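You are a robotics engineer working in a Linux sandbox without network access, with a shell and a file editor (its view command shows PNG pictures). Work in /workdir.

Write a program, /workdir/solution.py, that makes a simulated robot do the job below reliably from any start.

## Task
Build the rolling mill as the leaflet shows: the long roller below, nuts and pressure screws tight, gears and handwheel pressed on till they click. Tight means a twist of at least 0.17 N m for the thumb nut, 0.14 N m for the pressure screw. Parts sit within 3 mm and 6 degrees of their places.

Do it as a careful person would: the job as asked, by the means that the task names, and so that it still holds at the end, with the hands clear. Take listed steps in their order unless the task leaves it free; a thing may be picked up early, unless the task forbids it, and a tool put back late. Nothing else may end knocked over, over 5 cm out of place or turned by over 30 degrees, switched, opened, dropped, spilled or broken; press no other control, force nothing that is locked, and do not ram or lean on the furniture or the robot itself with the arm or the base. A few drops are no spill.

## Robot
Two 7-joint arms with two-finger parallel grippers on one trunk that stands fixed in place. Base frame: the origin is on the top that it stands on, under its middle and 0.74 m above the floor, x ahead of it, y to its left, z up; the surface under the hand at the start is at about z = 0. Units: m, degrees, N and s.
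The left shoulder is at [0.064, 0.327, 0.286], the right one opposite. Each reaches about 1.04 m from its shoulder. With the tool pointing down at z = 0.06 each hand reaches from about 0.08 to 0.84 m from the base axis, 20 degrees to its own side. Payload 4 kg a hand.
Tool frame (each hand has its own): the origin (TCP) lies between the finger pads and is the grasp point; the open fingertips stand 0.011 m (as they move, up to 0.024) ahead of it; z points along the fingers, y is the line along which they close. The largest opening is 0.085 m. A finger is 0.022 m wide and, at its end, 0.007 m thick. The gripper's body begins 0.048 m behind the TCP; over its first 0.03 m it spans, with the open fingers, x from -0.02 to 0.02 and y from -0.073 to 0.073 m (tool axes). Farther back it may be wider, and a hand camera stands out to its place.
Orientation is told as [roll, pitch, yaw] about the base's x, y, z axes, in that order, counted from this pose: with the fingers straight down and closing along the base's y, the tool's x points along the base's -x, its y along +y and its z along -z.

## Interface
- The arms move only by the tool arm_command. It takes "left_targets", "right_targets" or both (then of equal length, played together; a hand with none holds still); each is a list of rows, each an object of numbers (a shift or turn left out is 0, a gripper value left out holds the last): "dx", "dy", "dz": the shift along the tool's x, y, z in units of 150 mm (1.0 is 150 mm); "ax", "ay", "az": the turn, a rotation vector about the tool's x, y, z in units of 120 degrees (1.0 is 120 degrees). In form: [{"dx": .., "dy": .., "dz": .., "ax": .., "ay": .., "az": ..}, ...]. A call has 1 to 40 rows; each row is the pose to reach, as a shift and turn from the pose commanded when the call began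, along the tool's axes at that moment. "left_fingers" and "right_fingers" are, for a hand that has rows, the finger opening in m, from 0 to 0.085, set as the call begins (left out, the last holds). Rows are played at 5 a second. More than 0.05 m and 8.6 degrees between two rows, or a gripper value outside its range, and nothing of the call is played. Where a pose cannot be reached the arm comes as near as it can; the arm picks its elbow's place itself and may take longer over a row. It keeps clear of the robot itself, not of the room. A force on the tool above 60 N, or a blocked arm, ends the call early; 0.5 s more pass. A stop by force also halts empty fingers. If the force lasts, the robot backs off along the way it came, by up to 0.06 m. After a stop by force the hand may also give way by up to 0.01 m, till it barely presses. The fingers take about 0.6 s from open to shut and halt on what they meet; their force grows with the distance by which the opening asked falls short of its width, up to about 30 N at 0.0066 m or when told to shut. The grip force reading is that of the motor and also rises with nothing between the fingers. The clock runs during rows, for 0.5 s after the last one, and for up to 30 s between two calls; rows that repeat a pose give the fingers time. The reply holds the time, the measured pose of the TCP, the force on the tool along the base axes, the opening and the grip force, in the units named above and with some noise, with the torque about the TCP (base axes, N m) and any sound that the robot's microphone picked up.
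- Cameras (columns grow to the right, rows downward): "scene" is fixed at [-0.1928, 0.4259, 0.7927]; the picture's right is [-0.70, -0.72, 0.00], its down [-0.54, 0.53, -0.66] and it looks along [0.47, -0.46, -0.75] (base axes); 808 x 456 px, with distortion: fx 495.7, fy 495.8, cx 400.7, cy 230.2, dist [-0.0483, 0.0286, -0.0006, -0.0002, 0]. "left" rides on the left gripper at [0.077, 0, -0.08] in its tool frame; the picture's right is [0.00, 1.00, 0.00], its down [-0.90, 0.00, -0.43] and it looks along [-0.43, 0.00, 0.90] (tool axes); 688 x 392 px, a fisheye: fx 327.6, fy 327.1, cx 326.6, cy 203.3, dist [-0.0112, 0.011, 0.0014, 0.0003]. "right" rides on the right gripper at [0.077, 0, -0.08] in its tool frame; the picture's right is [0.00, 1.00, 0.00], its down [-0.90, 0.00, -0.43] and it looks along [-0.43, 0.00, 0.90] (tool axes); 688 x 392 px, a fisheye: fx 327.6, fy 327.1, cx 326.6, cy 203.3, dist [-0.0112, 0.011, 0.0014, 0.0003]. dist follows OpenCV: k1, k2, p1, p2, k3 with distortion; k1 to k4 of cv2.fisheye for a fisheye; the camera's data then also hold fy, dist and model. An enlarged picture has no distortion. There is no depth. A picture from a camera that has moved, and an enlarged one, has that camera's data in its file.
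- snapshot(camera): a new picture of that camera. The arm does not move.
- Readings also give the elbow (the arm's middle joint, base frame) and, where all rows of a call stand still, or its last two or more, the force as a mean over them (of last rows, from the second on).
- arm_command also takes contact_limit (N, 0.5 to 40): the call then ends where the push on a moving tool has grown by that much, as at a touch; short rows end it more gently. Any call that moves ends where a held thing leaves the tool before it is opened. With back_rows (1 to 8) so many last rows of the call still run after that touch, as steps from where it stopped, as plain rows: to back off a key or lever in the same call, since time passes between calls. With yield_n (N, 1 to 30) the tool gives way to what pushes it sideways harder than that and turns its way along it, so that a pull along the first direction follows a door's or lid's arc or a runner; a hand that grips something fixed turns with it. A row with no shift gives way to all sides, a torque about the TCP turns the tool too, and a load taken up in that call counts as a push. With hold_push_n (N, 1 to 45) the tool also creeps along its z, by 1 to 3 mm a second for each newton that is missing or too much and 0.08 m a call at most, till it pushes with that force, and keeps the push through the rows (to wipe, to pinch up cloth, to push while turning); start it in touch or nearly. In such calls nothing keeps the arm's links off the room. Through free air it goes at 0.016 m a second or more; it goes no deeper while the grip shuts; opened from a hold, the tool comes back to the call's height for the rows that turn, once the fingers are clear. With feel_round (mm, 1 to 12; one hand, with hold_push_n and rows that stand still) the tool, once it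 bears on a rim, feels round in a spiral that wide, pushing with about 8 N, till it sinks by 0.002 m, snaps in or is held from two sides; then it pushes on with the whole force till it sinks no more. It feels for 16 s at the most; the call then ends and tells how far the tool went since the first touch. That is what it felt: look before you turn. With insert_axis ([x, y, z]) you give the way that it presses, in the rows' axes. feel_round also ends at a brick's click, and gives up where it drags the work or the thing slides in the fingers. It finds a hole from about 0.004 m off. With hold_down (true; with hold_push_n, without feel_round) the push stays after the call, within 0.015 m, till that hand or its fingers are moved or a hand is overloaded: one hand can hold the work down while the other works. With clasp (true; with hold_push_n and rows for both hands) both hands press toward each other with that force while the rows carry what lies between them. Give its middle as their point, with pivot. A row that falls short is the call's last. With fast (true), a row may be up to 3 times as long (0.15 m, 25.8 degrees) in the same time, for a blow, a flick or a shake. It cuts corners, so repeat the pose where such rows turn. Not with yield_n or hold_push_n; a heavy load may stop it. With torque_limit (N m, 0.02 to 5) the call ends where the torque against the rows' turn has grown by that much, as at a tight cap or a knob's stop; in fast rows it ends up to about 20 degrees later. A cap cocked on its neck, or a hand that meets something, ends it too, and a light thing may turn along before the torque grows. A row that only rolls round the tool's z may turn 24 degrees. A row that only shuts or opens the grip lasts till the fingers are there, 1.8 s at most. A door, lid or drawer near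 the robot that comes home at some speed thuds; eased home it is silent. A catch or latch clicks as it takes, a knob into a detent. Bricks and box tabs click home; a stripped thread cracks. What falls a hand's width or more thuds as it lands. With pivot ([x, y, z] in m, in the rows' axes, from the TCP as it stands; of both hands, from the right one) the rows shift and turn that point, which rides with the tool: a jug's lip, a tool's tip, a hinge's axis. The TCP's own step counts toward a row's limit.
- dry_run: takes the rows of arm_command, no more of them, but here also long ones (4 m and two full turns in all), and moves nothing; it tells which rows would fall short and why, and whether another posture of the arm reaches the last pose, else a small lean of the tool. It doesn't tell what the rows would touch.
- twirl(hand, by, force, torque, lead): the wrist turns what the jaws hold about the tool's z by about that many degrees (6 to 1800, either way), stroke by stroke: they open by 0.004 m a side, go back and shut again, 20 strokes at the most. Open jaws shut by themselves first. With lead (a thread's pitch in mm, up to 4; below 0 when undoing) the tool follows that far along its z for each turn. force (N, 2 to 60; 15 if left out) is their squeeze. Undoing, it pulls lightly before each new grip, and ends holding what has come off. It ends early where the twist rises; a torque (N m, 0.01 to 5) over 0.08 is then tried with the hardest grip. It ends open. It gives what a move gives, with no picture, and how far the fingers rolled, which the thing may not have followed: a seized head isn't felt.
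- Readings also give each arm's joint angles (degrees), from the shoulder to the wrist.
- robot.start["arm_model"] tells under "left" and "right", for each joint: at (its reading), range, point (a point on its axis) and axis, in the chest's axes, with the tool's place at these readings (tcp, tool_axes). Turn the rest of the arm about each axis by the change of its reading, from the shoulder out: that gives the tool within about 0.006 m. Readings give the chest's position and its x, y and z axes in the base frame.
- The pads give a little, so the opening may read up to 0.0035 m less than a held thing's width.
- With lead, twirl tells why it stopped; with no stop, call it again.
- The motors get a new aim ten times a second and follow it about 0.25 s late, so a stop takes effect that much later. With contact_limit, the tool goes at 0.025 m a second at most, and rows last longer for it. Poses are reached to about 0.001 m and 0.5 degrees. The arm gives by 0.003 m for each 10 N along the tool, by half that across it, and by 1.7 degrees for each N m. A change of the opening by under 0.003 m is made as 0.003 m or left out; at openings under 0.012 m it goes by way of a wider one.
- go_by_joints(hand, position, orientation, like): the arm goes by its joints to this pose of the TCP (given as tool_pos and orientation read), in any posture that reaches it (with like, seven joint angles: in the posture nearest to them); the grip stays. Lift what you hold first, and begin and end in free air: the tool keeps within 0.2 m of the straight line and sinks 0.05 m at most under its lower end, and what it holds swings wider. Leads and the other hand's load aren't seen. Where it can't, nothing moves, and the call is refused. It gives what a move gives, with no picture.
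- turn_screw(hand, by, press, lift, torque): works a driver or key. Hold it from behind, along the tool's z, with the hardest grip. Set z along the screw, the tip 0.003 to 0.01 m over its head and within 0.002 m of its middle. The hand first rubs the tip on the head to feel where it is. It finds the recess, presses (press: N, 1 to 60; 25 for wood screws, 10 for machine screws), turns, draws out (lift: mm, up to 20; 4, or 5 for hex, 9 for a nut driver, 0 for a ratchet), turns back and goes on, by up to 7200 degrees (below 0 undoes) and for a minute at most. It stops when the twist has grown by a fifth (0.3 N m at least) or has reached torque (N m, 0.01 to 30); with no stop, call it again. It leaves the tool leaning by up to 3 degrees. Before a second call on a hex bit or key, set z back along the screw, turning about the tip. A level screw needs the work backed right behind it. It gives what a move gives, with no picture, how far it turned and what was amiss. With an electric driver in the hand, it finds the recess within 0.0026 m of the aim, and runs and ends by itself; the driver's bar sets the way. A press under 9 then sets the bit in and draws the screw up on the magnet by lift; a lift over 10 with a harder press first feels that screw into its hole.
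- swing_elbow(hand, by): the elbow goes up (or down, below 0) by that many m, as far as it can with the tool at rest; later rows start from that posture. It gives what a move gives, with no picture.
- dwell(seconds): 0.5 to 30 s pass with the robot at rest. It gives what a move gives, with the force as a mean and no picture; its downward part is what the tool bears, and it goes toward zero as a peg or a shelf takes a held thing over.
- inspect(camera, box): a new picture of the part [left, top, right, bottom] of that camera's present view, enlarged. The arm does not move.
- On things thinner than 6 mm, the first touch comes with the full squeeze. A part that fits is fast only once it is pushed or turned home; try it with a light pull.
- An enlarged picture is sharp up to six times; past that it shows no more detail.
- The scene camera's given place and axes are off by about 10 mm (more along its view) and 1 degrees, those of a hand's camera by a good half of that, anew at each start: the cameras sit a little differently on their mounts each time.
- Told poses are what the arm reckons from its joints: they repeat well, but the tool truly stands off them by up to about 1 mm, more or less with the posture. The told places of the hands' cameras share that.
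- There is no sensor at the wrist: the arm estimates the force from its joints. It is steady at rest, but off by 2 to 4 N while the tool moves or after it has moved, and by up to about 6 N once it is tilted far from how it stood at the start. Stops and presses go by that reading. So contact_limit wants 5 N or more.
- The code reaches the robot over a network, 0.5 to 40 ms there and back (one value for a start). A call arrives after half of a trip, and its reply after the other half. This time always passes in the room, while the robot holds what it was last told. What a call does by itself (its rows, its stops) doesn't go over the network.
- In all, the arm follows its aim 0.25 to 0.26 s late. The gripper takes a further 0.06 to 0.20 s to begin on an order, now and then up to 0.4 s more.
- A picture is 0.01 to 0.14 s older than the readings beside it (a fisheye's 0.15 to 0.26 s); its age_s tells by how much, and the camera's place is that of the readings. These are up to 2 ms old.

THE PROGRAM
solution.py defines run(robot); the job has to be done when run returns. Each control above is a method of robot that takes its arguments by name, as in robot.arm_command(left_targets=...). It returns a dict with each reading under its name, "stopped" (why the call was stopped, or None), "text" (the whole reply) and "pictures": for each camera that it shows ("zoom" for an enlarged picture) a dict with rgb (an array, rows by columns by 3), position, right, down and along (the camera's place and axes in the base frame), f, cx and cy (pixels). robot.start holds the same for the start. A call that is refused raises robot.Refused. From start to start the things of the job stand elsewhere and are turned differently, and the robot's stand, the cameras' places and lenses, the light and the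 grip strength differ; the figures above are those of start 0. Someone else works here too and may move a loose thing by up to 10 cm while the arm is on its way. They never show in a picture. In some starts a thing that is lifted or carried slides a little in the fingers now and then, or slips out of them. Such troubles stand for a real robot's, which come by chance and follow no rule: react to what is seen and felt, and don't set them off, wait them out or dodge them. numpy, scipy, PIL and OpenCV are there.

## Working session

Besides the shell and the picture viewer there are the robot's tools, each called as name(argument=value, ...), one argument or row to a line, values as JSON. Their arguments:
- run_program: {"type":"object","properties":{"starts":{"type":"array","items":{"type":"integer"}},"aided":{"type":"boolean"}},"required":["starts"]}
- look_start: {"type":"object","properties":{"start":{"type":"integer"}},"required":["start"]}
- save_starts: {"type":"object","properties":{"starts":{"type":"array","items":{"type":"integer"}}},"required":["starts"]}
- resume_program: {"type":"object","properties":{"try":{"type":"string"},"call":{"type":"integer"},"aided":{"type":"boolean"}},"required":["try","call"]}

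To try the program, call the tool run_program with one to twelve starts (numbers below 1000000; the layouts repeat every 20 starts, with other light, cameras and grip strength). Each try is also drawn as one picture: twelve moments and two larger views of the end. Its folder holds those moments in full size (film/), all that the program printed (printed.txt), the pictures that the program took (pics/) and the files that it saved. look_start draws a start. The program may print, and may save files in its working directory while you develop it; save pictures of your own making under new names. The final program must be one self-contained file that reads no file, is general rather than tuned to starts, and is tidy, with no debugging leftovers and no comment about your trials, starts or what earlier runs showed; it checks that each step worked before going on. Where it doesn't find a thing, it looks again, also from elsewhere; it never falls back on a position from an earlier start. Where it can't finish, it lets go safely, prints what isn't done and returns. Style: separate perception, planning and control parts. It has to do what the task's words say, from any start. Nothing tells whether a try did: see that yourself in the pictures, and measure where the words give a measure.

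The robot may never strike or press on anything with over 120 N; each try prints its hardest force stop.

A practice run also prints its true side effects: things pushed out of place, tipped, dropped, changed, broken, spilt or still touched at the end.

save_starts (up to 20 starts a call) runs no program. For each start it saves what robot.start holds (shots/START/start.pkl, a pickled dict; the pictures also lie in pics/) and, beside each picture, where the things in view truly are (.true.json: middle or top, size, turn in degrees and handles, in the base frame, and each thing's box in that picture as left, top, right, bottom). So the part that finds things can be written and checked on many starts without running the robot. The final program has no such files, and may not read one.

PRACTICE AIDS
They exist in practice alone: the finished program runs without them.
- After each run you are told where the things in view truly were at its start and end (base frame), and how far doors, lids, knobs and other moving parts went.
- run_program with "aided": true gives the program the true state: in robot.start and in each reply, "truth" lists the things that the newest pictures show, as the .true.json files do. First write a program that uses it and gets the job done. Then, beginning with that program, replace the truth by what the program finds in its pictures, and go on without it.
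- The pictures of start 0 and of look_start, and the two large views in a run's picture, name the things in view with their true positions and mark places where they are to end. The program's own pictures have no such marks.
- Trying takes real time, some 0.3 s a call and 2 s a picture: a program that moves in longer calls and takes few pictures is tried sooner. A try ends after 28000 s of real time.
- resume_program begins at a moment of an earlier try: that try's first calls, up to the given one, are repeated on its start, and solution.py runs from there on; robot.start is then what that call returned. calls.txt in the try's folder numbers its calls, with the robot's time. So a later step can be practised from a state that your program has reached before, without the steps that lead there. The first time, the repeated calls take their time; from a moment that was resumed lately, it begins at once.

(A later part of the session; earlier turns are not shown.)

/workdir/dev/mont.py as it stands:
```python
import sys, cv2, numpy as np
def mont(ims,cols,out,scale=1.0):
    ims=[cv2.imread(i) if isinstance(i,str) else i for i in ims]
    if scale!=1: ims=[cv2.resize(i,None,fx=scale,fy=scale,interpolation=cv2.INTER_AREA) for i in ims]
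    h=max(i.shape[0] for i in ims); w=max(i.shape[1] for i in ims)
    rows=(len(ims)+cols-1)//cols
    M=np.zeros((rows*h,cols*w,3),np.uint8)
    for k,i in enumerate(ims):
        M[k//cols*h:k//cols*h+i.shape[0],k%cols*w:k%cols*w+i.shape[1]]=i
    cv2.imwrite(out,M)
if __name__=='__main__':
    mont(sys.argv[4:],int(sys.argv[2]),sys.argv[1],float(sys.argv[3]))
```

View /tmp/a.png

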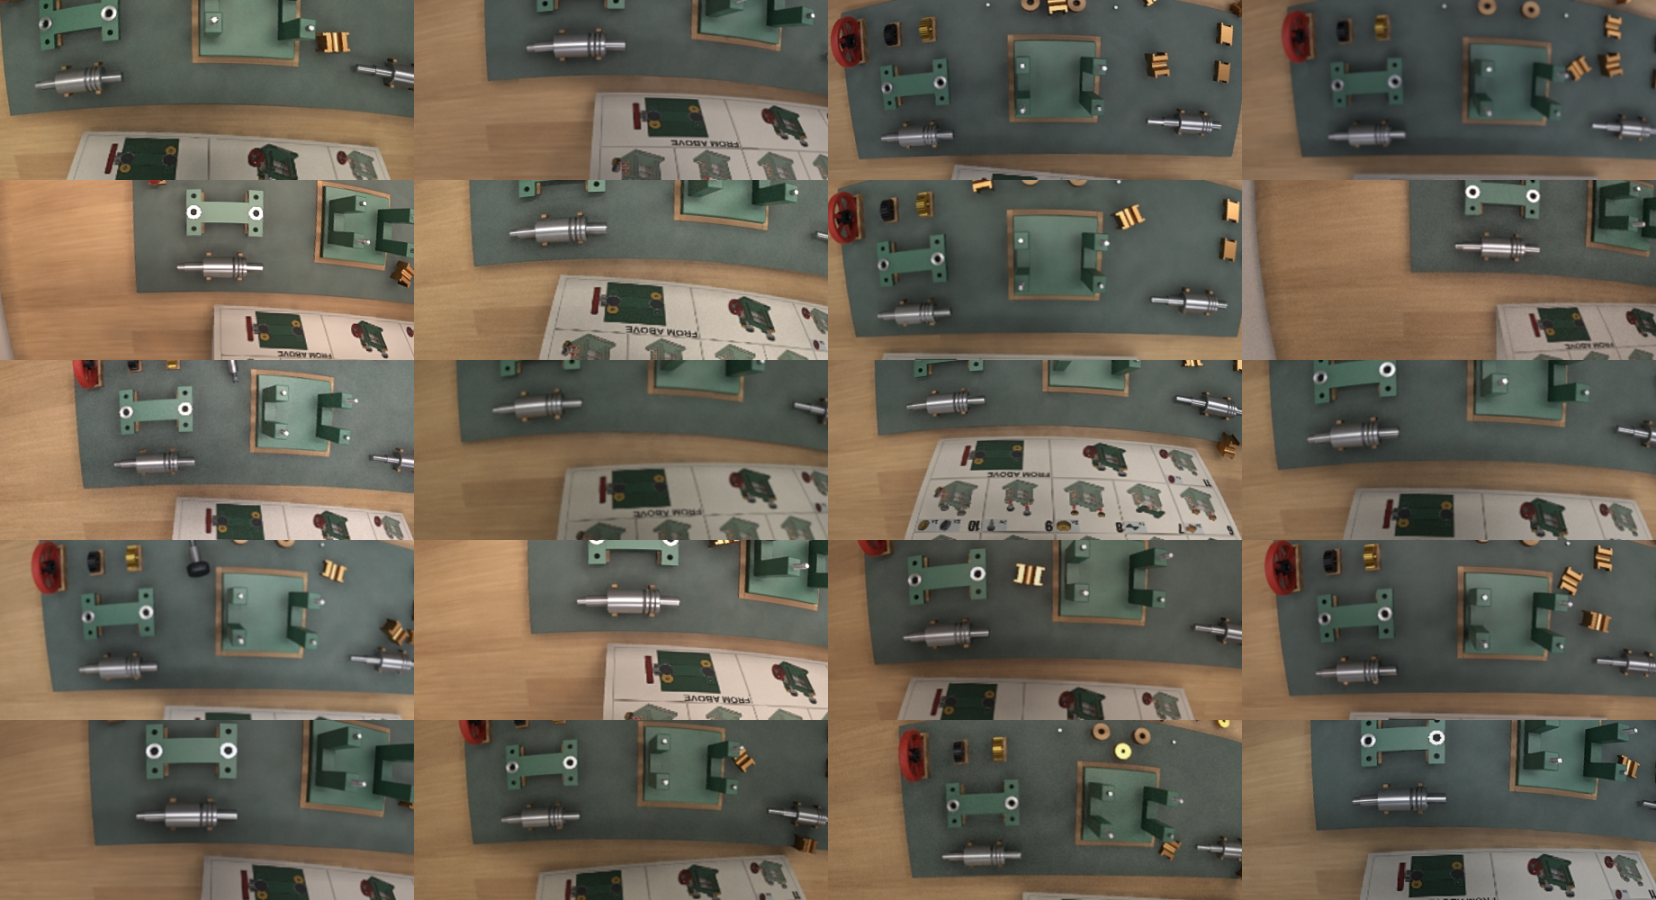

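```bash
cd /workdir; ls; ls dev src runs; cat src/a_geometry.py
```

```text
dev
pics
runs
shots
solution.py
src
start0
dev:
cal1.py
e1.py
e2.py
e3.py
e4.py
kin0.py
lib0.py
m1.pkl
m1.py
m10.py
m2.pkl
m2.py
m3.pkl
m3.py
m4.py
m5.py
m6.py
m7.py
m8.py
m9.py
meas.py
mont.py

runs:
002_start1
003_start1
004_start1
005_start1
006_start1
007_start1
008_start1

src:
a_geometry.py
"""Builds the rolling mill of the leaflet with a two-armed robot.

Lengths are in millimetres and angles in degrees; only the Hand class speaks the robot's
units. A pose is a 4 x 4 matrix. The file has five parts: geometry, models, perception,
planning and control.
"""
import itertools
from dataclasses import dataclass, field
from functools import cached_property, lru_cache

import cv2
import numpy as np
from scipy.spatial.transform import Rotation

# ======================================================================================
# Geometry
# ======================================================================================

X, Y, Z = np.eye(3)


def unit(vector):
    return vector / np.maximum(np.linalg.norm(vector, axis=-1, keepdims=True), 1e-9)


def pose_of(rotation=np.eye(3), place=(0, 0, 0)):
    pose = np.eye(4)
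    pose[:3, :3], pose[:3, 3] = rotation, place
    return pose


def shift(x=0.0, y=0.0, z=0.0):
    return pose_of(place=(x, y, z))


def turn(axis, degrees):
    return pose_of(cv2.Rodrigues(unit(axis) * np.radians(degrees))[0])


def twist(step):
    """The pose for a shift and a rotation vector, six numbers in all."""
    return pose_of(cv2.Rodrigues(np.radians(step[3:6]))[0], step[:3])


def rotation_vector(rotation):
    return Rotation.from_matrix(rotation).as_rotvec(degrees=True)


def inverse(pose):
    return pose_of(pose[:3, :3].T, -pose[:3, :3].T @ pose[:3, 3])


def apply(pose, points):
    return points @ pose[:3, :3].T + pose[:3, 3]


def moved(pose, by):
    """The pose, shifted along the base axes."""
    return shift(*by) @ pose


def gap_between(a, b):
    """How far apart two poses are: (millimetres, degrees)."""
    cosine = (np.trace(a[:3, :3].T @ b[:3, :3]) - 1) / 2
    return np.linalg.norm(a[:3, 3] - b[:3, 3]), np.degrees(np.arccos(np.clip(cosine, -1, 1)))


def angle_between(a, b):
    return np.degrees(np.arccos(np.clip(unit(a) @ unit(b), -1, 1)))


def turn_onto(a, b):
    """The least turn that brings direction a onto direction b."""
    axis = np.cross(a, b)
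    if np.linalg.norm(axis) < 1e-6:
        axis = np.cross(a, np.eye(3)[np.argmin(np.abs(a))])
    return turn(axis, angle_between(a, b))


def blend(a, b, share):
    rotation = twist(np.r_[0, 0, 0, share * rotation_vector(a[:3, :3].T @ b[:3, :3])])
    return pose_of((a @ rotation)[:3, :3], a[:3, 3] + share * (b[:3, 3] - a[:3, 3]))


def spaced(low, high, step):
    """Middles of equal pieces of a stretch, none longer than step."""
    count = max(1, int(np.ceil(abs(high - low) / step)))
    return low + (high - low) * (np.arange(count) + 0.5) / count


def line_samples(start, end, step):
    """Points on a line, with its direction and a direction across it."""
    start, end = np.asarray(start, float), np.asarray(end, float)
    length = np.linalg.norm(end - start)
    along = (end - start) / length
    points = start + spaced(0, length, step)[:, None] * along
    across = np.eye(3)[np.argmin(np.abs(along))]
    return np.stack(np.broadcast_arrays(points, along, across), axis=1)


class Box:
    def __init__(self, xs, ys, zs):
        self.low, self.high = np.sort(np.array([xs, ys, zs], float), axis=1).T

    def distance(self, points):
        x, y, z = (np.abs(points[..., k] - (self.low[k] + self.high[k]) / 2)
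                   - (self.high[k] - self.low[k]) / 2 for k in range(3))
        outside = np.sqrt(np.maximum(x, 0) ** 2 + np.maximum(y, 0) ** 2 + np.maximum(z, 0) ** 2)
        return outside + np.minimum(np.maximum(np.maximum(x, y), z), 0)

    def corners(self):
        return np.array(list(itertools.product(*zip(self.low, self.high))))

    def creases(self, step):
        pairs = itertools.combinations(self.corners(), 2)
        return np.concatenate([line_samples(a, b, step) for a, b in pairs if np.sum(a != b) == 1])

    def limbs(self, eye, step):
        return np.zeros((0, 3, 3))

    def skin(self, step):
        ticks = [np.linspace(a, b, 1 + int(np.ceil((b - a) / step))) for a, b in zip(self.low, self.high)]
        points = np.stack(np.meshgrid(*ticks), axis=-1).reshape(-1, 3)
        return points[self.distance(points) > -1e-6]


class Rod:
    """A cylinder or cone along one of the axes, from span[0] to span[1]."""

    def __init__(self, span, radius, end_radius=None, at=(0, 0), axis=2):
        self.span, self.radii = np.array(span, float), np.array([radius, end_radius or radius], float)
        self.axis, self.others = axis, [k for k in range(3) if k != axis]
        self.origin = np.zeros(3)
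        self.origin[self.others] = at
        reach = np.full(3, self.radii.max())
        self.low, self.high = self.origin - reach, self.origin + reach
        self.low[axis], self.high[axis] = self.span

    def distance(self, points):
        height = points[..., self.axis]
        a, b = (points[..., k] - self.origin[k] for k in self.others)
        share = np.clip((height - self.span[0]) / (self.span[1] - self.span[0]), 0, 1)
        side = np.sqrt(a * a + b * b) - self.radii[0] - share * (self.radii[1] - self.radii[0])
        end = np.maximum(self.span[0] - height, height - self.span[1])
        outside = np.sqrt(np.maximum(side, 0) ** 2 + np.maximum(end, 0) ** 2)
        return outside + np.minimum(np.maximum(side, end), 0)

    def _ring(self, height, radius, angles):
        axis, (u, v) = np.eye(3)[self.axis], np.eye(3)[self.others]
        outward = np.cos(angles)[:, None] * u + np.sin(angles)[:, None] * v
        points = self.origin + height * axis + radius * outward
        return np.stack([points, np.cross(axis, outward), outward], axis=1)

    def corners(self):
        angles = spaced(0, 2 * np.pi, np.pi / 8)
        return np.concatenate([self._ring(h, r, angles)[:, 0] for h, r in zip(self.span, self.radii)])

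    def creases(self, step):
        return np.concatenate([self._ring(h, r, spaced(0, 2 * np.pi, step / r))
                               for h, r in zip(self.span, self.radii)])

    def limbs(self, eye, step):
        """The two lines along which the side is seen edge-on."""
        a, b = (eye - self.origin)[self.others]
        slope = (self.radii[1] - self.radii[0]) / (self.span[1] - self.span[0])
        cosine = (self.radii[0] + slope * (eye[self.axis] - self.span[0])) / max(np.hypot(a, b), 1e-6)
        if abs(cosine) > 0.5:
            return np.zeros((0, 3, 3))
        angles = np.arctan2(b, a) + np.array([-1, 1]) * np.arccos(cosine)
        starts, ends = (self._ring(h, r, angles)[:, 0] for h, r in zip(self.span, self.radii))
        return np.concatenate([line_samples(start, end, step) for start, end in zip(starts, ends)])

    def skin(self, step):
        shares = np.linspace(0, 1, 1 + int(np.ceil(np.ptp(self.span) / step)))
        rings = [(np.interp(s, (0, 1), self.span), np.interp(s, (0, 1), self.radii)) for s in shares]
        rings += [(h, r) for h, full in zip(self.span, self.radii) for r in np.arange(full - step, 0.1, -step)]
        return np.concatenate([self._ring(h, r, spaced(0, 2 * np.pi, min(step / r, 1)))[:, 0] for h, r in rings])


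class Shape:
    """Boxes and rods joined together, less some hollows; lines are further visible edges."""

    def __init__(self, solids, hollows=(), lines=(), step=1.5):
        self.solids, self.hollows, self.lines, self.step = list(solids), list(hollows), lines, step
        self.low = np.min([solid.low for solid in self.solids], axis=0)
        self.high = np.max([solid.high for solid in self.solids], axis=0)
        self.bounds = Box(*zip(self.low, self.high))

    def distance(self, points):
        """Signed distance from the surface, below zero inside."""
        result = self.solids[0].distance(points)
        for solid in self.solids[1:]:
            result = np.minimum(result, solid.distance(points))
        for hollow in self.hollows:
            result = np.maximum(result, -hollow.distance(points))
        return result

    @cached_property
    def corners(self):
        return np.concatenate([solid.corners() for solid in self.solids])

    @cached_property
    def radius(self):
        return np.linalg.norm(self.corners, axis=1).max()

    @lru_cache(maxsize=None)
    def skin(self, step):
        """Points on the outer surface."""
        points = np.concatenate([solid.skin(step) for solid in self.solids])
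        return points[np.abs(self.distance(points)) < 1e-3]

    @cached_property
    def creases(self):
        """Samples (point, direction, direction across) of the edges at which the surface bends."""
        samples = np.concatenate([piece.creases(self.step) for piece in self.solids + self.hollows]
                                 + [line_samples(a, b, self.step) for a, b in self.lines])
        angles = spaced(0, 2 * np.pi, np.pi / 6)[:, None, None]
        around = np.cos(angles) * samples[:, 2] + np.sin(angles) * np.cross(samples[:, 1], samples[:, 2])
        inside = np.sum(self.distance(samples[:, 0] + 0.2 * around) < 0, axis=0)
        samples = samples[inside % 6 != 0]
        return samples[np.unique(np.round(samples[:, 0], 1), axis=0, return_index=True)[1]]

    def hides(self, points, eye, depth=0.1):
        """Which of the points can't be seen from the eye because the shape is in the way."""
        rays = unit(eye - points)
        safe = np.where(np.abs(rays) < 1e-6, 1e-6, rays)
        walls = (np.array([self.low, self.high])[:, None] - points) / safe
        travel, end = np.maximum(walls.min(axis=0).max(axis=1), 0.6), walls.max(axis=0).min(axis=1)
        end = np.minimum(end, np.linalg.norm(eye - points, axis=1))
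        hidden = np.zeros(len(points), bool)
        live = np.flatnonzero(travel < end)
        ahead = np.arange(6)[:, None]
        stride = 0.7
        while len(live):
            distances = self.distance(points[live] + (travel[live] + stride * ahead)[..., None] * rays[live])
            hidden[live] = distances.min(axis=0) < -depth
            travel[live] += 5 * stride + np.maximum(distances[-1], stride)
            live = live[~hidden[live] & (travel[live] < end[live])]
            stride = 2.0
        return hidden

    def edges_seen_from(self, eye):
        """Points and directions of the edges and outlines that show from the eye."""
        limbs = np.concatenate([solid.limbs(eye, self.step) for solid in self.solids])
        samples = np.concatenate([self.creases, limbs[np.abs(self.distance(limbs[:, 0])) < 0.05]])
        slanted = np.abs(np.sum(unit(eye - samples[:, 0]) * samples[:, 1], axis=1)) < 0.97
        samples = samples[slanted]
        samples = samples[~self.hides(samples[:, 0], eye)]
        return samples[:, 0], samples[:, 1]
```

```bash
cd /workdir; cat dev/meas.py; cat dev/lib0.py; cat dev/kin0.py; cat dev/cal1.py
```

```text
import sys,pickle,numpy as np,cv2
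exec(open('/workdir/src/a_geometry.py').read())
from mont import mont
np.set_printoptions(precision=2,suppress=True,linewidth=170)
class V:
    def __init__(s,name,side,pic,r):
        s.name,s.side,s.r=name,side,r; s.rgb=pic['rgb']; s.f,s.c=pic['f'],np.array([pic['cx'],pic['cy']])
        M=np.array([pic['right'],pic['down'],pic['along']]).T; u,_,v=np.linalg.svd(M)
        s.told=pose_of(u@v,np.array(pic['position'])*1e3)
        s.im=cv2.GaussianBlur(np.log(s.rgb.astype(np.float32)+25),(0,0),1.0)
    def proj(s,P): return P[...,:2]/P[...,2:]*s.f+s.c
def load(run): return [V(*d) for d in pickle.load(open(f'/workdir/runs/{run}/D.pkl','rb'))]
def raw(shape,eye):
    return shape.edges_seen_from(eye)
def match(v,T,P,D,reach):
    Pc=apply(T,P); u=v.proj(Pc); t=unit(v.proj(Pc+0.1*D@T[:3,:3].T)-u); n=np.c_[-t[:,1],t[:,0]]
    sc=v.f/Pc[:,2]; R=max(3,int(reach*np.median(sc))); s=np.arange(-R-2,R+3)
    prof=0
    for k in (-2,0,2):
        g=(u[:,None]+s[None,:,None]*n[:,None]+k*t[:,None]).astype(np.float32)
        prof=prof+cv2.remap(v.im,g[...,0],g[...,1],cv2.INTER_LINEAR,borderMode=cv2.BORDER_REPLICATE)/3
    G=np.linalg.norm(prof[:,2:]-prof[:,:-2],axis=2); ss=s[1:-1]
    pk=(G[:,1:-1]>=G[:,:-2])&(G[:,1:-1]>G[:,2:])
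    W=np.minimum(G[:,1:-1],0.25)*pk*np.exp(-0.5*(ss[1:-1]/R*1.5)**2)
    j=W.argmax(1)+1; i=np.arange(len(u)); a,b,c=G[i,j-1],G[i,j],G[i,j+1]
    off=ss[j]+np.clip(0.5*(a-c)/np.minimum(a-2*b+c,-1e-6),-.5,.5)
    w=np.clip((b-0.025)/0.08,0,1)*(W.max(1)>0)*((u>5)&(u<np.array(v.rgb.shape[1::-1])-5)).all(1)
    return u+off[:,None]*n,n,w,sc
def fit(make,dims,free,views,place,x0,reaches,prior=None,verbose=True):
    """dims: dict; the edge points follow the dims through the shape's distance field"""
    x=np.array(x0,float); dims=dict(dims); nx=len(x)
    for reach in reaches:
        sh=make(**dims); M=[]; alts=[make(**{**dims,k:dims[k]+0.01}) for k in free]
        for v in views:
            T=place(x,v); eye=inverse(T)[:3,3]; P,D=raw(sh,eye); dP=[]
            for a in alts:
                A=np.concatenate([a.creases[:,0]]+[s.limbs(eye,a.step)[:,0] for s in a.solids])
                from scipy.spatial import cKDTree
                d,j=cKDTree(A).query(P); dP.append((A[j]-P)/0.01*(d<0.03)[:,None])
            M.append((v,P,np.array(dP).reshape(len(free),len(P),3),*match(v,T,P,D,reach)))
        def res(y): return np.concatenate([np.sum((v.proj(apply(place(y[:nx],v),P+np.tensordot(y[nx:],dP,1)))-u)*n,1)/sc for v,P,dP,u,n,w,sc in M])
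        w0=np.concatenate([m[5] for m in M]); y=np.r_[x,np.zeros(len(free))]
        pr=np.r_[np.full(nx,1e-3) if prior is None else prior,np.full(len(free),0.05)]; y0=np.r_[x0,np.zeros(len(free))]
        r=res(y); J=np.array([(res(y+1e-3*e)-r)/1e-3 for e in np.eye(len(y))]).T
        for it in range(6):
            r=res(y); w=w0/(1+(r/(reach*0.25))**2)**2
            y=y-np.linalg.solve((J.T*w)@J+np.diag(pr),(J.T*w)@r+pr*(y-y0))
        x=y[:nx]
        for k,d in zip(free,y[nx:]): dims[k]+=d
    r=res(y)
    if verbose:
        print('x',x,'med',np.round(np.median(np.abs(r[w0>.5])),3),{k:round(float(dims[k]),2) for k in free})
    return x,dims
def draw(v,T,shape,im=None,col=(0,255,255)):
    im=v.rgb[:,:,::-1].copy() if im is None else im
    P,_=shape.edges_seen_from(inverse(T)[:3,3])
    for u in v.proj(apply(T,P)): cv2.circle(im,tuple(int(a) for a in u*16),18,col,-1,cv2.LINE_AA,4)
    return im
def coarse(v,T,shape,reach,cell=1.0):
    """best 2D shift in pixels"""
    P,D=shape.edges_seen_from(inverse(T)[:3,3]); Pc=apply(T,P); u=v.proj(Pc); t=unit(v.proj(Pc+0.1*D@T[:3,:3].T)-u)
    k=cell*v.f/np.median(Pc[:,2]); im=cv2.resize(v.im,None,fx=1/k,fy=1/k,interpolation=cv2.INTER_AREA)
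    gx,gy=cv2.Sobel(im,-1,1,0)/4,cv2.Sobel(im,-1,0,1)/4; R=int(reach/cell)
    ch=[]
    for a in np.arange(8)*np.pi/8:
        g=np.linalg.norm(-gx*np.sin(a)+gy*np.cos(a),axis=2)-np.linalg.norm(gx*np.cos(a)+gy*np.sin(a),axis=2)
        ch.append(np.pad(cv2.GaussianBlur(np.clip(g/0.2,0,1).astype(np.float32),(0,0),1.0),R))
    b=np.round(np.arctan2(t[:,1],t[:,0])/np.pi*8).astype(int)%8; q=np.round((u+.5)/k-.5).astype(int); S=np.zeros((2*R+1,2*R+1))
    for (i,j),o in zip(q,b):
        if 0<=i<im.shape[1] and 0<=j<im.shape[0]: S+=ch[o][j:j+2*R+1,i:i+2*R+1]
    j,i=np.unravel_index(S.argmax(),S.shape)
    return np.array([i-R,j-R])*k
import numpy as np, cv2, time, pickle
from scipy.spatial.transform import Rotation as Rot
np.set_printoptions(precision=4, suppress=True, linewidth=160)
R0=np.diag([-1.,1,-1])
def rpy(r,p,y): return Rot.from_euler('xyz',[r,p,y],degrees=True).as_matrix()@R0
def torpy(R): return Rot.from_matrix(R@R0).as_euler('xyz',degrees=True)
class Arm:
    def __init__(s,robot,side,shared):
        s.robot=robot; s.side=side; s.sh=shared
        s.p,s.R=s.meas()
    def meas(s):
        r=s.sh['r']
        return np.array(r[s.side+'_tool_pos']),rpy(*r[s.side+'_orientation'])
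    def rows(s,way,step=0.045,turn=8.0):
        out=[];p,R=s.p,s.R
        for q,Q in way:
            rv=Rot.from_matrix(R.T@Q).as_rotvec()
            n=max(1,int(np.ceil(max(np.linalg.norm(q-p)/step,np.degrees(np.linalg.norm(rv))/turn))))
            for i in range(1,n+1):
                out.append((p+(q-p)*i/n,R@Rot.from_rotvec(rv*i/n).as_matrix()))
            p,R=q,Q
        return out
    def enc(s,poses):
        rows=[]
        for q,Q in poses:
            d=s.R.T@(q-s.p)/0.15; a=np.degrees(Rot.from_matrix(s.R.T@Q).as_rotvec())/120
            rows.append(dict(dx=float(d[0]),dy=float(d[1]),dz=float(d[2]),ax=float(a[0]),ay=float(a[1]),az=float(a[2])))
        return rows
    def go(s,p=None,R=None,fingers=None,step=0.045,turn=8.0,hold=0,way=None,**kw):
        way=way or [(s.p if p is None else np.array(p,float),s.R if R is None else R)]
        poses=s.rows(way,step,turn); poses+=poses[-1:]*hold
        while poses:
            n=min(40,len(poses))
            while np.degrees(Rot.from_matrix(s.R.T@poses[n-1][1]).magnitude())>170 or any(np.degrees(Rot.from_matrix(s.R.T@Q).magnitude())>170 for _,Q in poses[:n]): n-=1
            part,poses=poses[:n],poses[n:]
            a={s.side+'_targets':s.enc(part)}
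            if fingers is not None: a[s.side+'_fingers']=fingers
            r=s.robot.arm_command(**a,**kw); s.sh['r']=r
            s.p,s.R=part[-1]
            if r['stopped']:
                print('STOP',r['stopped']); s.p,s.R=s.meas(); break
        return r
    def show(s,tag=''):
        r=s.sh['r'];k=s.side
        p,R=s.meas()
        print(tag,k,'t',r['time_s'],'p',p,'o',r[k+'_orientation'],'err mm',np.round((p-s.p)*1e3,1),'F',r[k+'_ft_force'],'T',r[k+'_torque'],'open',r[k+'_opening'],r[k+'_finger_force'],'q',r[k+'_joint angles'],r['stopped'])
def arms(robot):
    sh={'r':robot.start}
    return Arm(robot,'left',sh),Arm(robot,'right',sh)
CAMP=np.array([0.077,0,-0.08]); _a=np.arcsin(0.4312)
CAMR=np.array([[0,1,0],[-np.cos(_a),0,-np.sin(_a)],[-np.sin(_a),0,np.cos(_a)]]).T
def fish(pic,X):
    v=np.atleast_2d(X); r=np.hypot(v[:,0],v[:,1]); th=np.arctan2(r,v[:,2]); k=pic['dist']
    td=th*(1+k[0]*th**2+k[1]*th**4+k[2]*th**6+k[3]*th**8)
    return np.c_[pic['cx']+pic['f']*td*v[:,0]/np.maximum(r,1e-9),pic['cy']+pic['fy']*td*v[:,1]/np.maximum(r,1e-9)]
def zoom(arm,P,rad):
    p,R=arm.meas(); X=(R@CAMR).T@(np.array(P)-p-R@CAMP)
    pic=arm.robot.start['pictures'][arm.side]
    u,v=fish(pic,X)[0]; h=pic['f']*rad/np.linalg.norm(X)
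    box=[max(0,u-h),max(0,v-h),min(688,u+h),min(392,v+h)]
    if box[2]-box[0]<h or box[3]-box[1]<h: return None
    r=arm.robot.inspect(camera=arm.side,box=[int(round(b)) for b in box])
    return r['pictures']['zoom']
def viewpose(P,d,yaw,pitch,up=0,roll=0):
    R=Rot.from_euler('z',yaw,degrees=True).as_matrix()@rpy(roll,pitch,0); a=np.radians(up)
    ray=R@CAMR@np.array([0,-np.sin(a),np.cos(a)])
    return np.array(P)-d*ray-R@CAMP,R
def swing(arm,p,yaw,pitch,lift=0.0,hold=3,roll=0):
    y0,p0,r0=getattr(arm,'yp',(0,0,0)); n=max(2,int(max(abs(yaw-y0),abs(pitch-p0))/20)+1)
    way=[]
    for i in range(1,n+1):
        s=i/n; q=arm.p+(p-arm.p)*s; q[2]+=lift*np.sin(np.pi*s)
        way.append((q,Rot.from_euler('z',y0+(yaw-y0)*s,degrees=True).as_matrix()@rpy(r0+(roll-r0)*s,p0+(pitch-p0)*s,0)))
    arm.yp=(yaw,pitch,roll)
    return arm.go(way=way,hold=hold)
class Kin:
    def __init__(s,start,side):
        m=start['arm_model'][side]
        s.C=np.array(start['chest axes']).T; s.c=np.array(start['chest position'])
        s.at=np.array(m['at']); s.lim=np.array(m['range']); s.pt=np.array(m['point'])@s.C.T+s.c
        s.ax=np.array(m['axis'])@s.C.T; s.ax/=np.linalg.norm(s.ax,axis=1)[:,None]
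        s.tcp=s.C@np.array(m['tcp'])+s.c; s.A=s.C@np.array(m['tool_axes']).T
        u,_,v=np.linalg.svd(s.A); s.A=u@v
    def fk(s,q):
        R=np.eye(3);t=np.zeros(3);P=[];A=[]
        Rs=Rot.from_rotvec(s.ax*np.radians(np.array(q)-s.at)[:,None]).as_matrix()
        for i in range(7):
            P.append(R@s.pt[i]+t);A.append(R@s.ax[i])
            t=t+R@(s.pt[i]-Rs[i]@s.pt[i]); R=R@Rs[i]
        return R@s.tcp+t,R@s.A,np.array(P),np.array(A)
    def ik(s,p,Q,q,n=60,w=np.ones(7),ref=None):
        q=np.array(q,float)
        for i in range(n):
            x,R,P,A=s.fk(q)
            e=np.r_[p-x,0.3*Rot.from_matrix(Q@R.T).as_rotvec()]
            J=np.r_[np.cross(A,x-P).T,0.3*A.T]
            Ji=(J/w).T@np.linalg.inv((J/w)@J.T+1e-6*np.eye(6))
            d=Ji@e
            if ref is not None: d+=(np.eye(7)-Ji@J)@(np.radians(ref(q)))
            d*=min(1,0.2/np.abs(d).max())
            q=q+np.degrees(d)
            if np.abs(d).max()<1e-5: break
        return q,np.linalg.norm(e)
def posture(K,p,Q):
    _,_,P,A=K.fk(np.zeros(7)); sg=np.sign(A[:,2]); S=np.array([P[0,0],P[0,1],P[1,2]])
    w=p-0.3096*Q[:,2]-S; d=np.linalg.norm(w); a,b=0.4208,0.3143
    c=(d*d-a*a-b*b)/(2*a*b)
    if abs(c)>1: return None
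    q4=np.arccos(c); az=np.arctan2(w[1],w[0]); q2=np.arctan2(np.hypot(w[0],w[1]),w[2])-np.arctan2(b*np.sin(q4),a+b*c)
    M=Rot.from_euler('ZY',[az,q2+q4]).as_matrix().T@Q@np.diag([-1,-1,1.])
    e=Rot.from_matrix(M).as_euler('ZYZ')
    return np.degrees([az*sg[0],q2,0,q4,e[0]*sg[4],e[1],e[2]*sg[6]])
def jgo(A,p,Q,tag=''):
    q=posture(A.K,np.array(p),Q); t=time.time(); t0=A.sh['r']['time_s']
    try:
        r=A.robot.go_by_joints(hand=A.side,position=[float(x) for x in p],orientation=[float(x) for x in torpy(Q)],like=[float(x) for x in q])
    except A.robot.Refused as e:
        print(tag,'REFUSED',e,np.round(q)); return False
    A.sh['r']=r; A.p,A.R=np.array(p),Q
    x,R=A.meas()
    print(tag,'sim %.1f real %.1f'%(r['time_s']-t0,time.time()-t),'err',np.round((x-p)*1e3,1),'%.2f'%np.degrees(Rot.from_matrix(R.T@Q).magnitude()),'q',np.round(q),'dq',np.round(np.array(r[A.side+'_joint angles'])-q,1),r['stopped'])
    return True
from meas import *
xr,xl,FD=pickle.load(open('m3.pkl','rb'))
def cam(v):
    "board frame (origin at table level) -> camera"
    x=xr if v.side=='right' else xl; m=x[6:12] if v.side=='right' else x[12:18]
    return inverse(v.told@twist(m))@shift(325,-97.6,12)@twist(x[:6])@shift(0,0,-11.2)
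ALL=load('005_start1')+load('007_start1')
def views(*n): return [v for v in ALL if v.name in n]
def part(make,d,free,VS,T0,reaches=(3,2,2,1.5,1,.7),prior=None):
    pl=lambda x,v:cam(v)@T0@twist(x)
    x,_=fit(make,d,[],VS,pl,np.zeros(6),reaches[:3],verbose=False,prior=prior)
    x,d=fit(make,d,free,VS,pl,x,reaches[1:],prior=prior); T=T0@twist(x); print('   at',T[:3,3],rotation_vector(T[:3,:3]))
    return [draw(v,cam(v)@T,make(**d)) for v in VS]
```

View /workdir/start0/pics/000_scene.png

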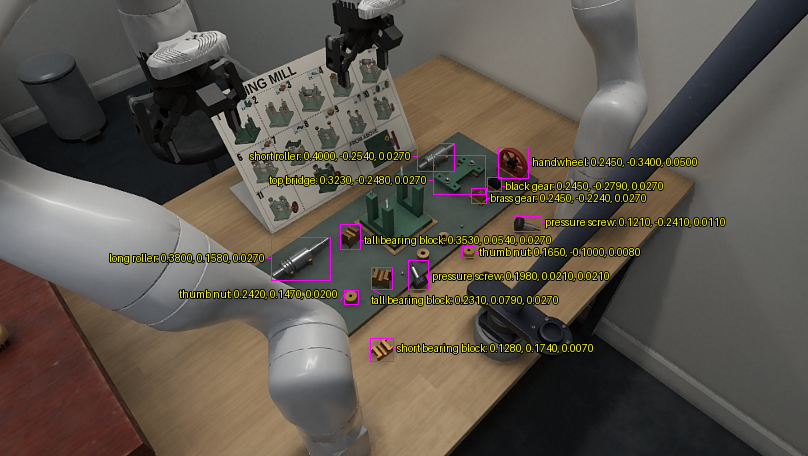

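```bash
cd /workdir; cat dev/m3.py | head -60; cat dev/e4.py; ls runs/008_start1 runs/008_start1/pics pics | head -80
```

```text
from meas import *
src=open('m2.py').read(); exec(src[src.index('VR='):src.index('x,d=pickle')])
x,d=pickle.load(open('m2.pkl','rb'))
xl,_=fit(frame,d,[],VL,place,x,[2,2,1.5,1,1,1,.7],prior=np.r_[.01,.01,1,1,1,.01,np.full(12,.05)])
for v in VL:
    T=place(xl,v); y,_=fit(frame,d,[],[v],lambda y,v:T@shift(0,0,50)@twist(y)@shift(0,0,-50),np.zeros(6),[1,.7],verbose=False); print(v.side,y)
pickle.dump((x,xl,d),open('m3.pkl','wb'))
def run(robot):
    L,R=arms(robot); D=[]
    for A in (L,R): A.K=Kin(robot.start,A.side)
    def shot(A,p,Q,name):
        if jgo(A,p,Q,name):
            A.go(hold=2)
            D.append((name,A.side,robot.inspect(camera=A.side,box=[170,0,490,300])['pictures']['zoom'],A.sh['r']))
            D.append((name+'w',A.side,robot.inspect(camera=A.side,box=[90,0,570,392])['pictures']['zoom'],A.sh['r']))
    jgo(R,[0.45,-0.42,0.36],rpy(0,0,-90))
    shot(L,[0.30,0.08,0.30],rpy(0,15,0),'top')
    shot(L,[0.30,-0.2,0.30],rpy(0,15,0),'top')
    shot(L,[0.25,0.0,0.25],rpy(0,-15,180),'pole')
    shot(L,[0.28,-0.1,0.2],rpy(0,-45,230),'pole')
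    shot(L,[0.45,0.25,0.2],rpy(0,-45,270),'leaf')
    shot(L,[0.35,0.2,0.3],rpy(0,-30,320),'leaf')
    pickle.dump(D,open('D.pkl','wb'))
pics:

runs/008_start1:
D.pkl
calls.txt
film
film.png
pics
printed.txt
solution.py

runs/008_start1/pics:
000_left.json
000_left.png
000_right.json
000_right.png
000_scene.json
000_scene.png
005_zoom.json
005_zoom.png
006_zoom.json
006_zoom.png
010_zoom.json
010_zoom.png
011_zoom.json
011_zoom.png
015_zoom.json
015_zoom.png
016_zoom.json
016_zoom.png
020_zoom.json
020_zoom.png
021_zoom.json
021_zoom.png
024_zoom.json
024_zoom.png
025_zoom.json
025_zoom.png
029_zoom.json
029_zoom.png
030_zoom.json
030_zoom.png
```

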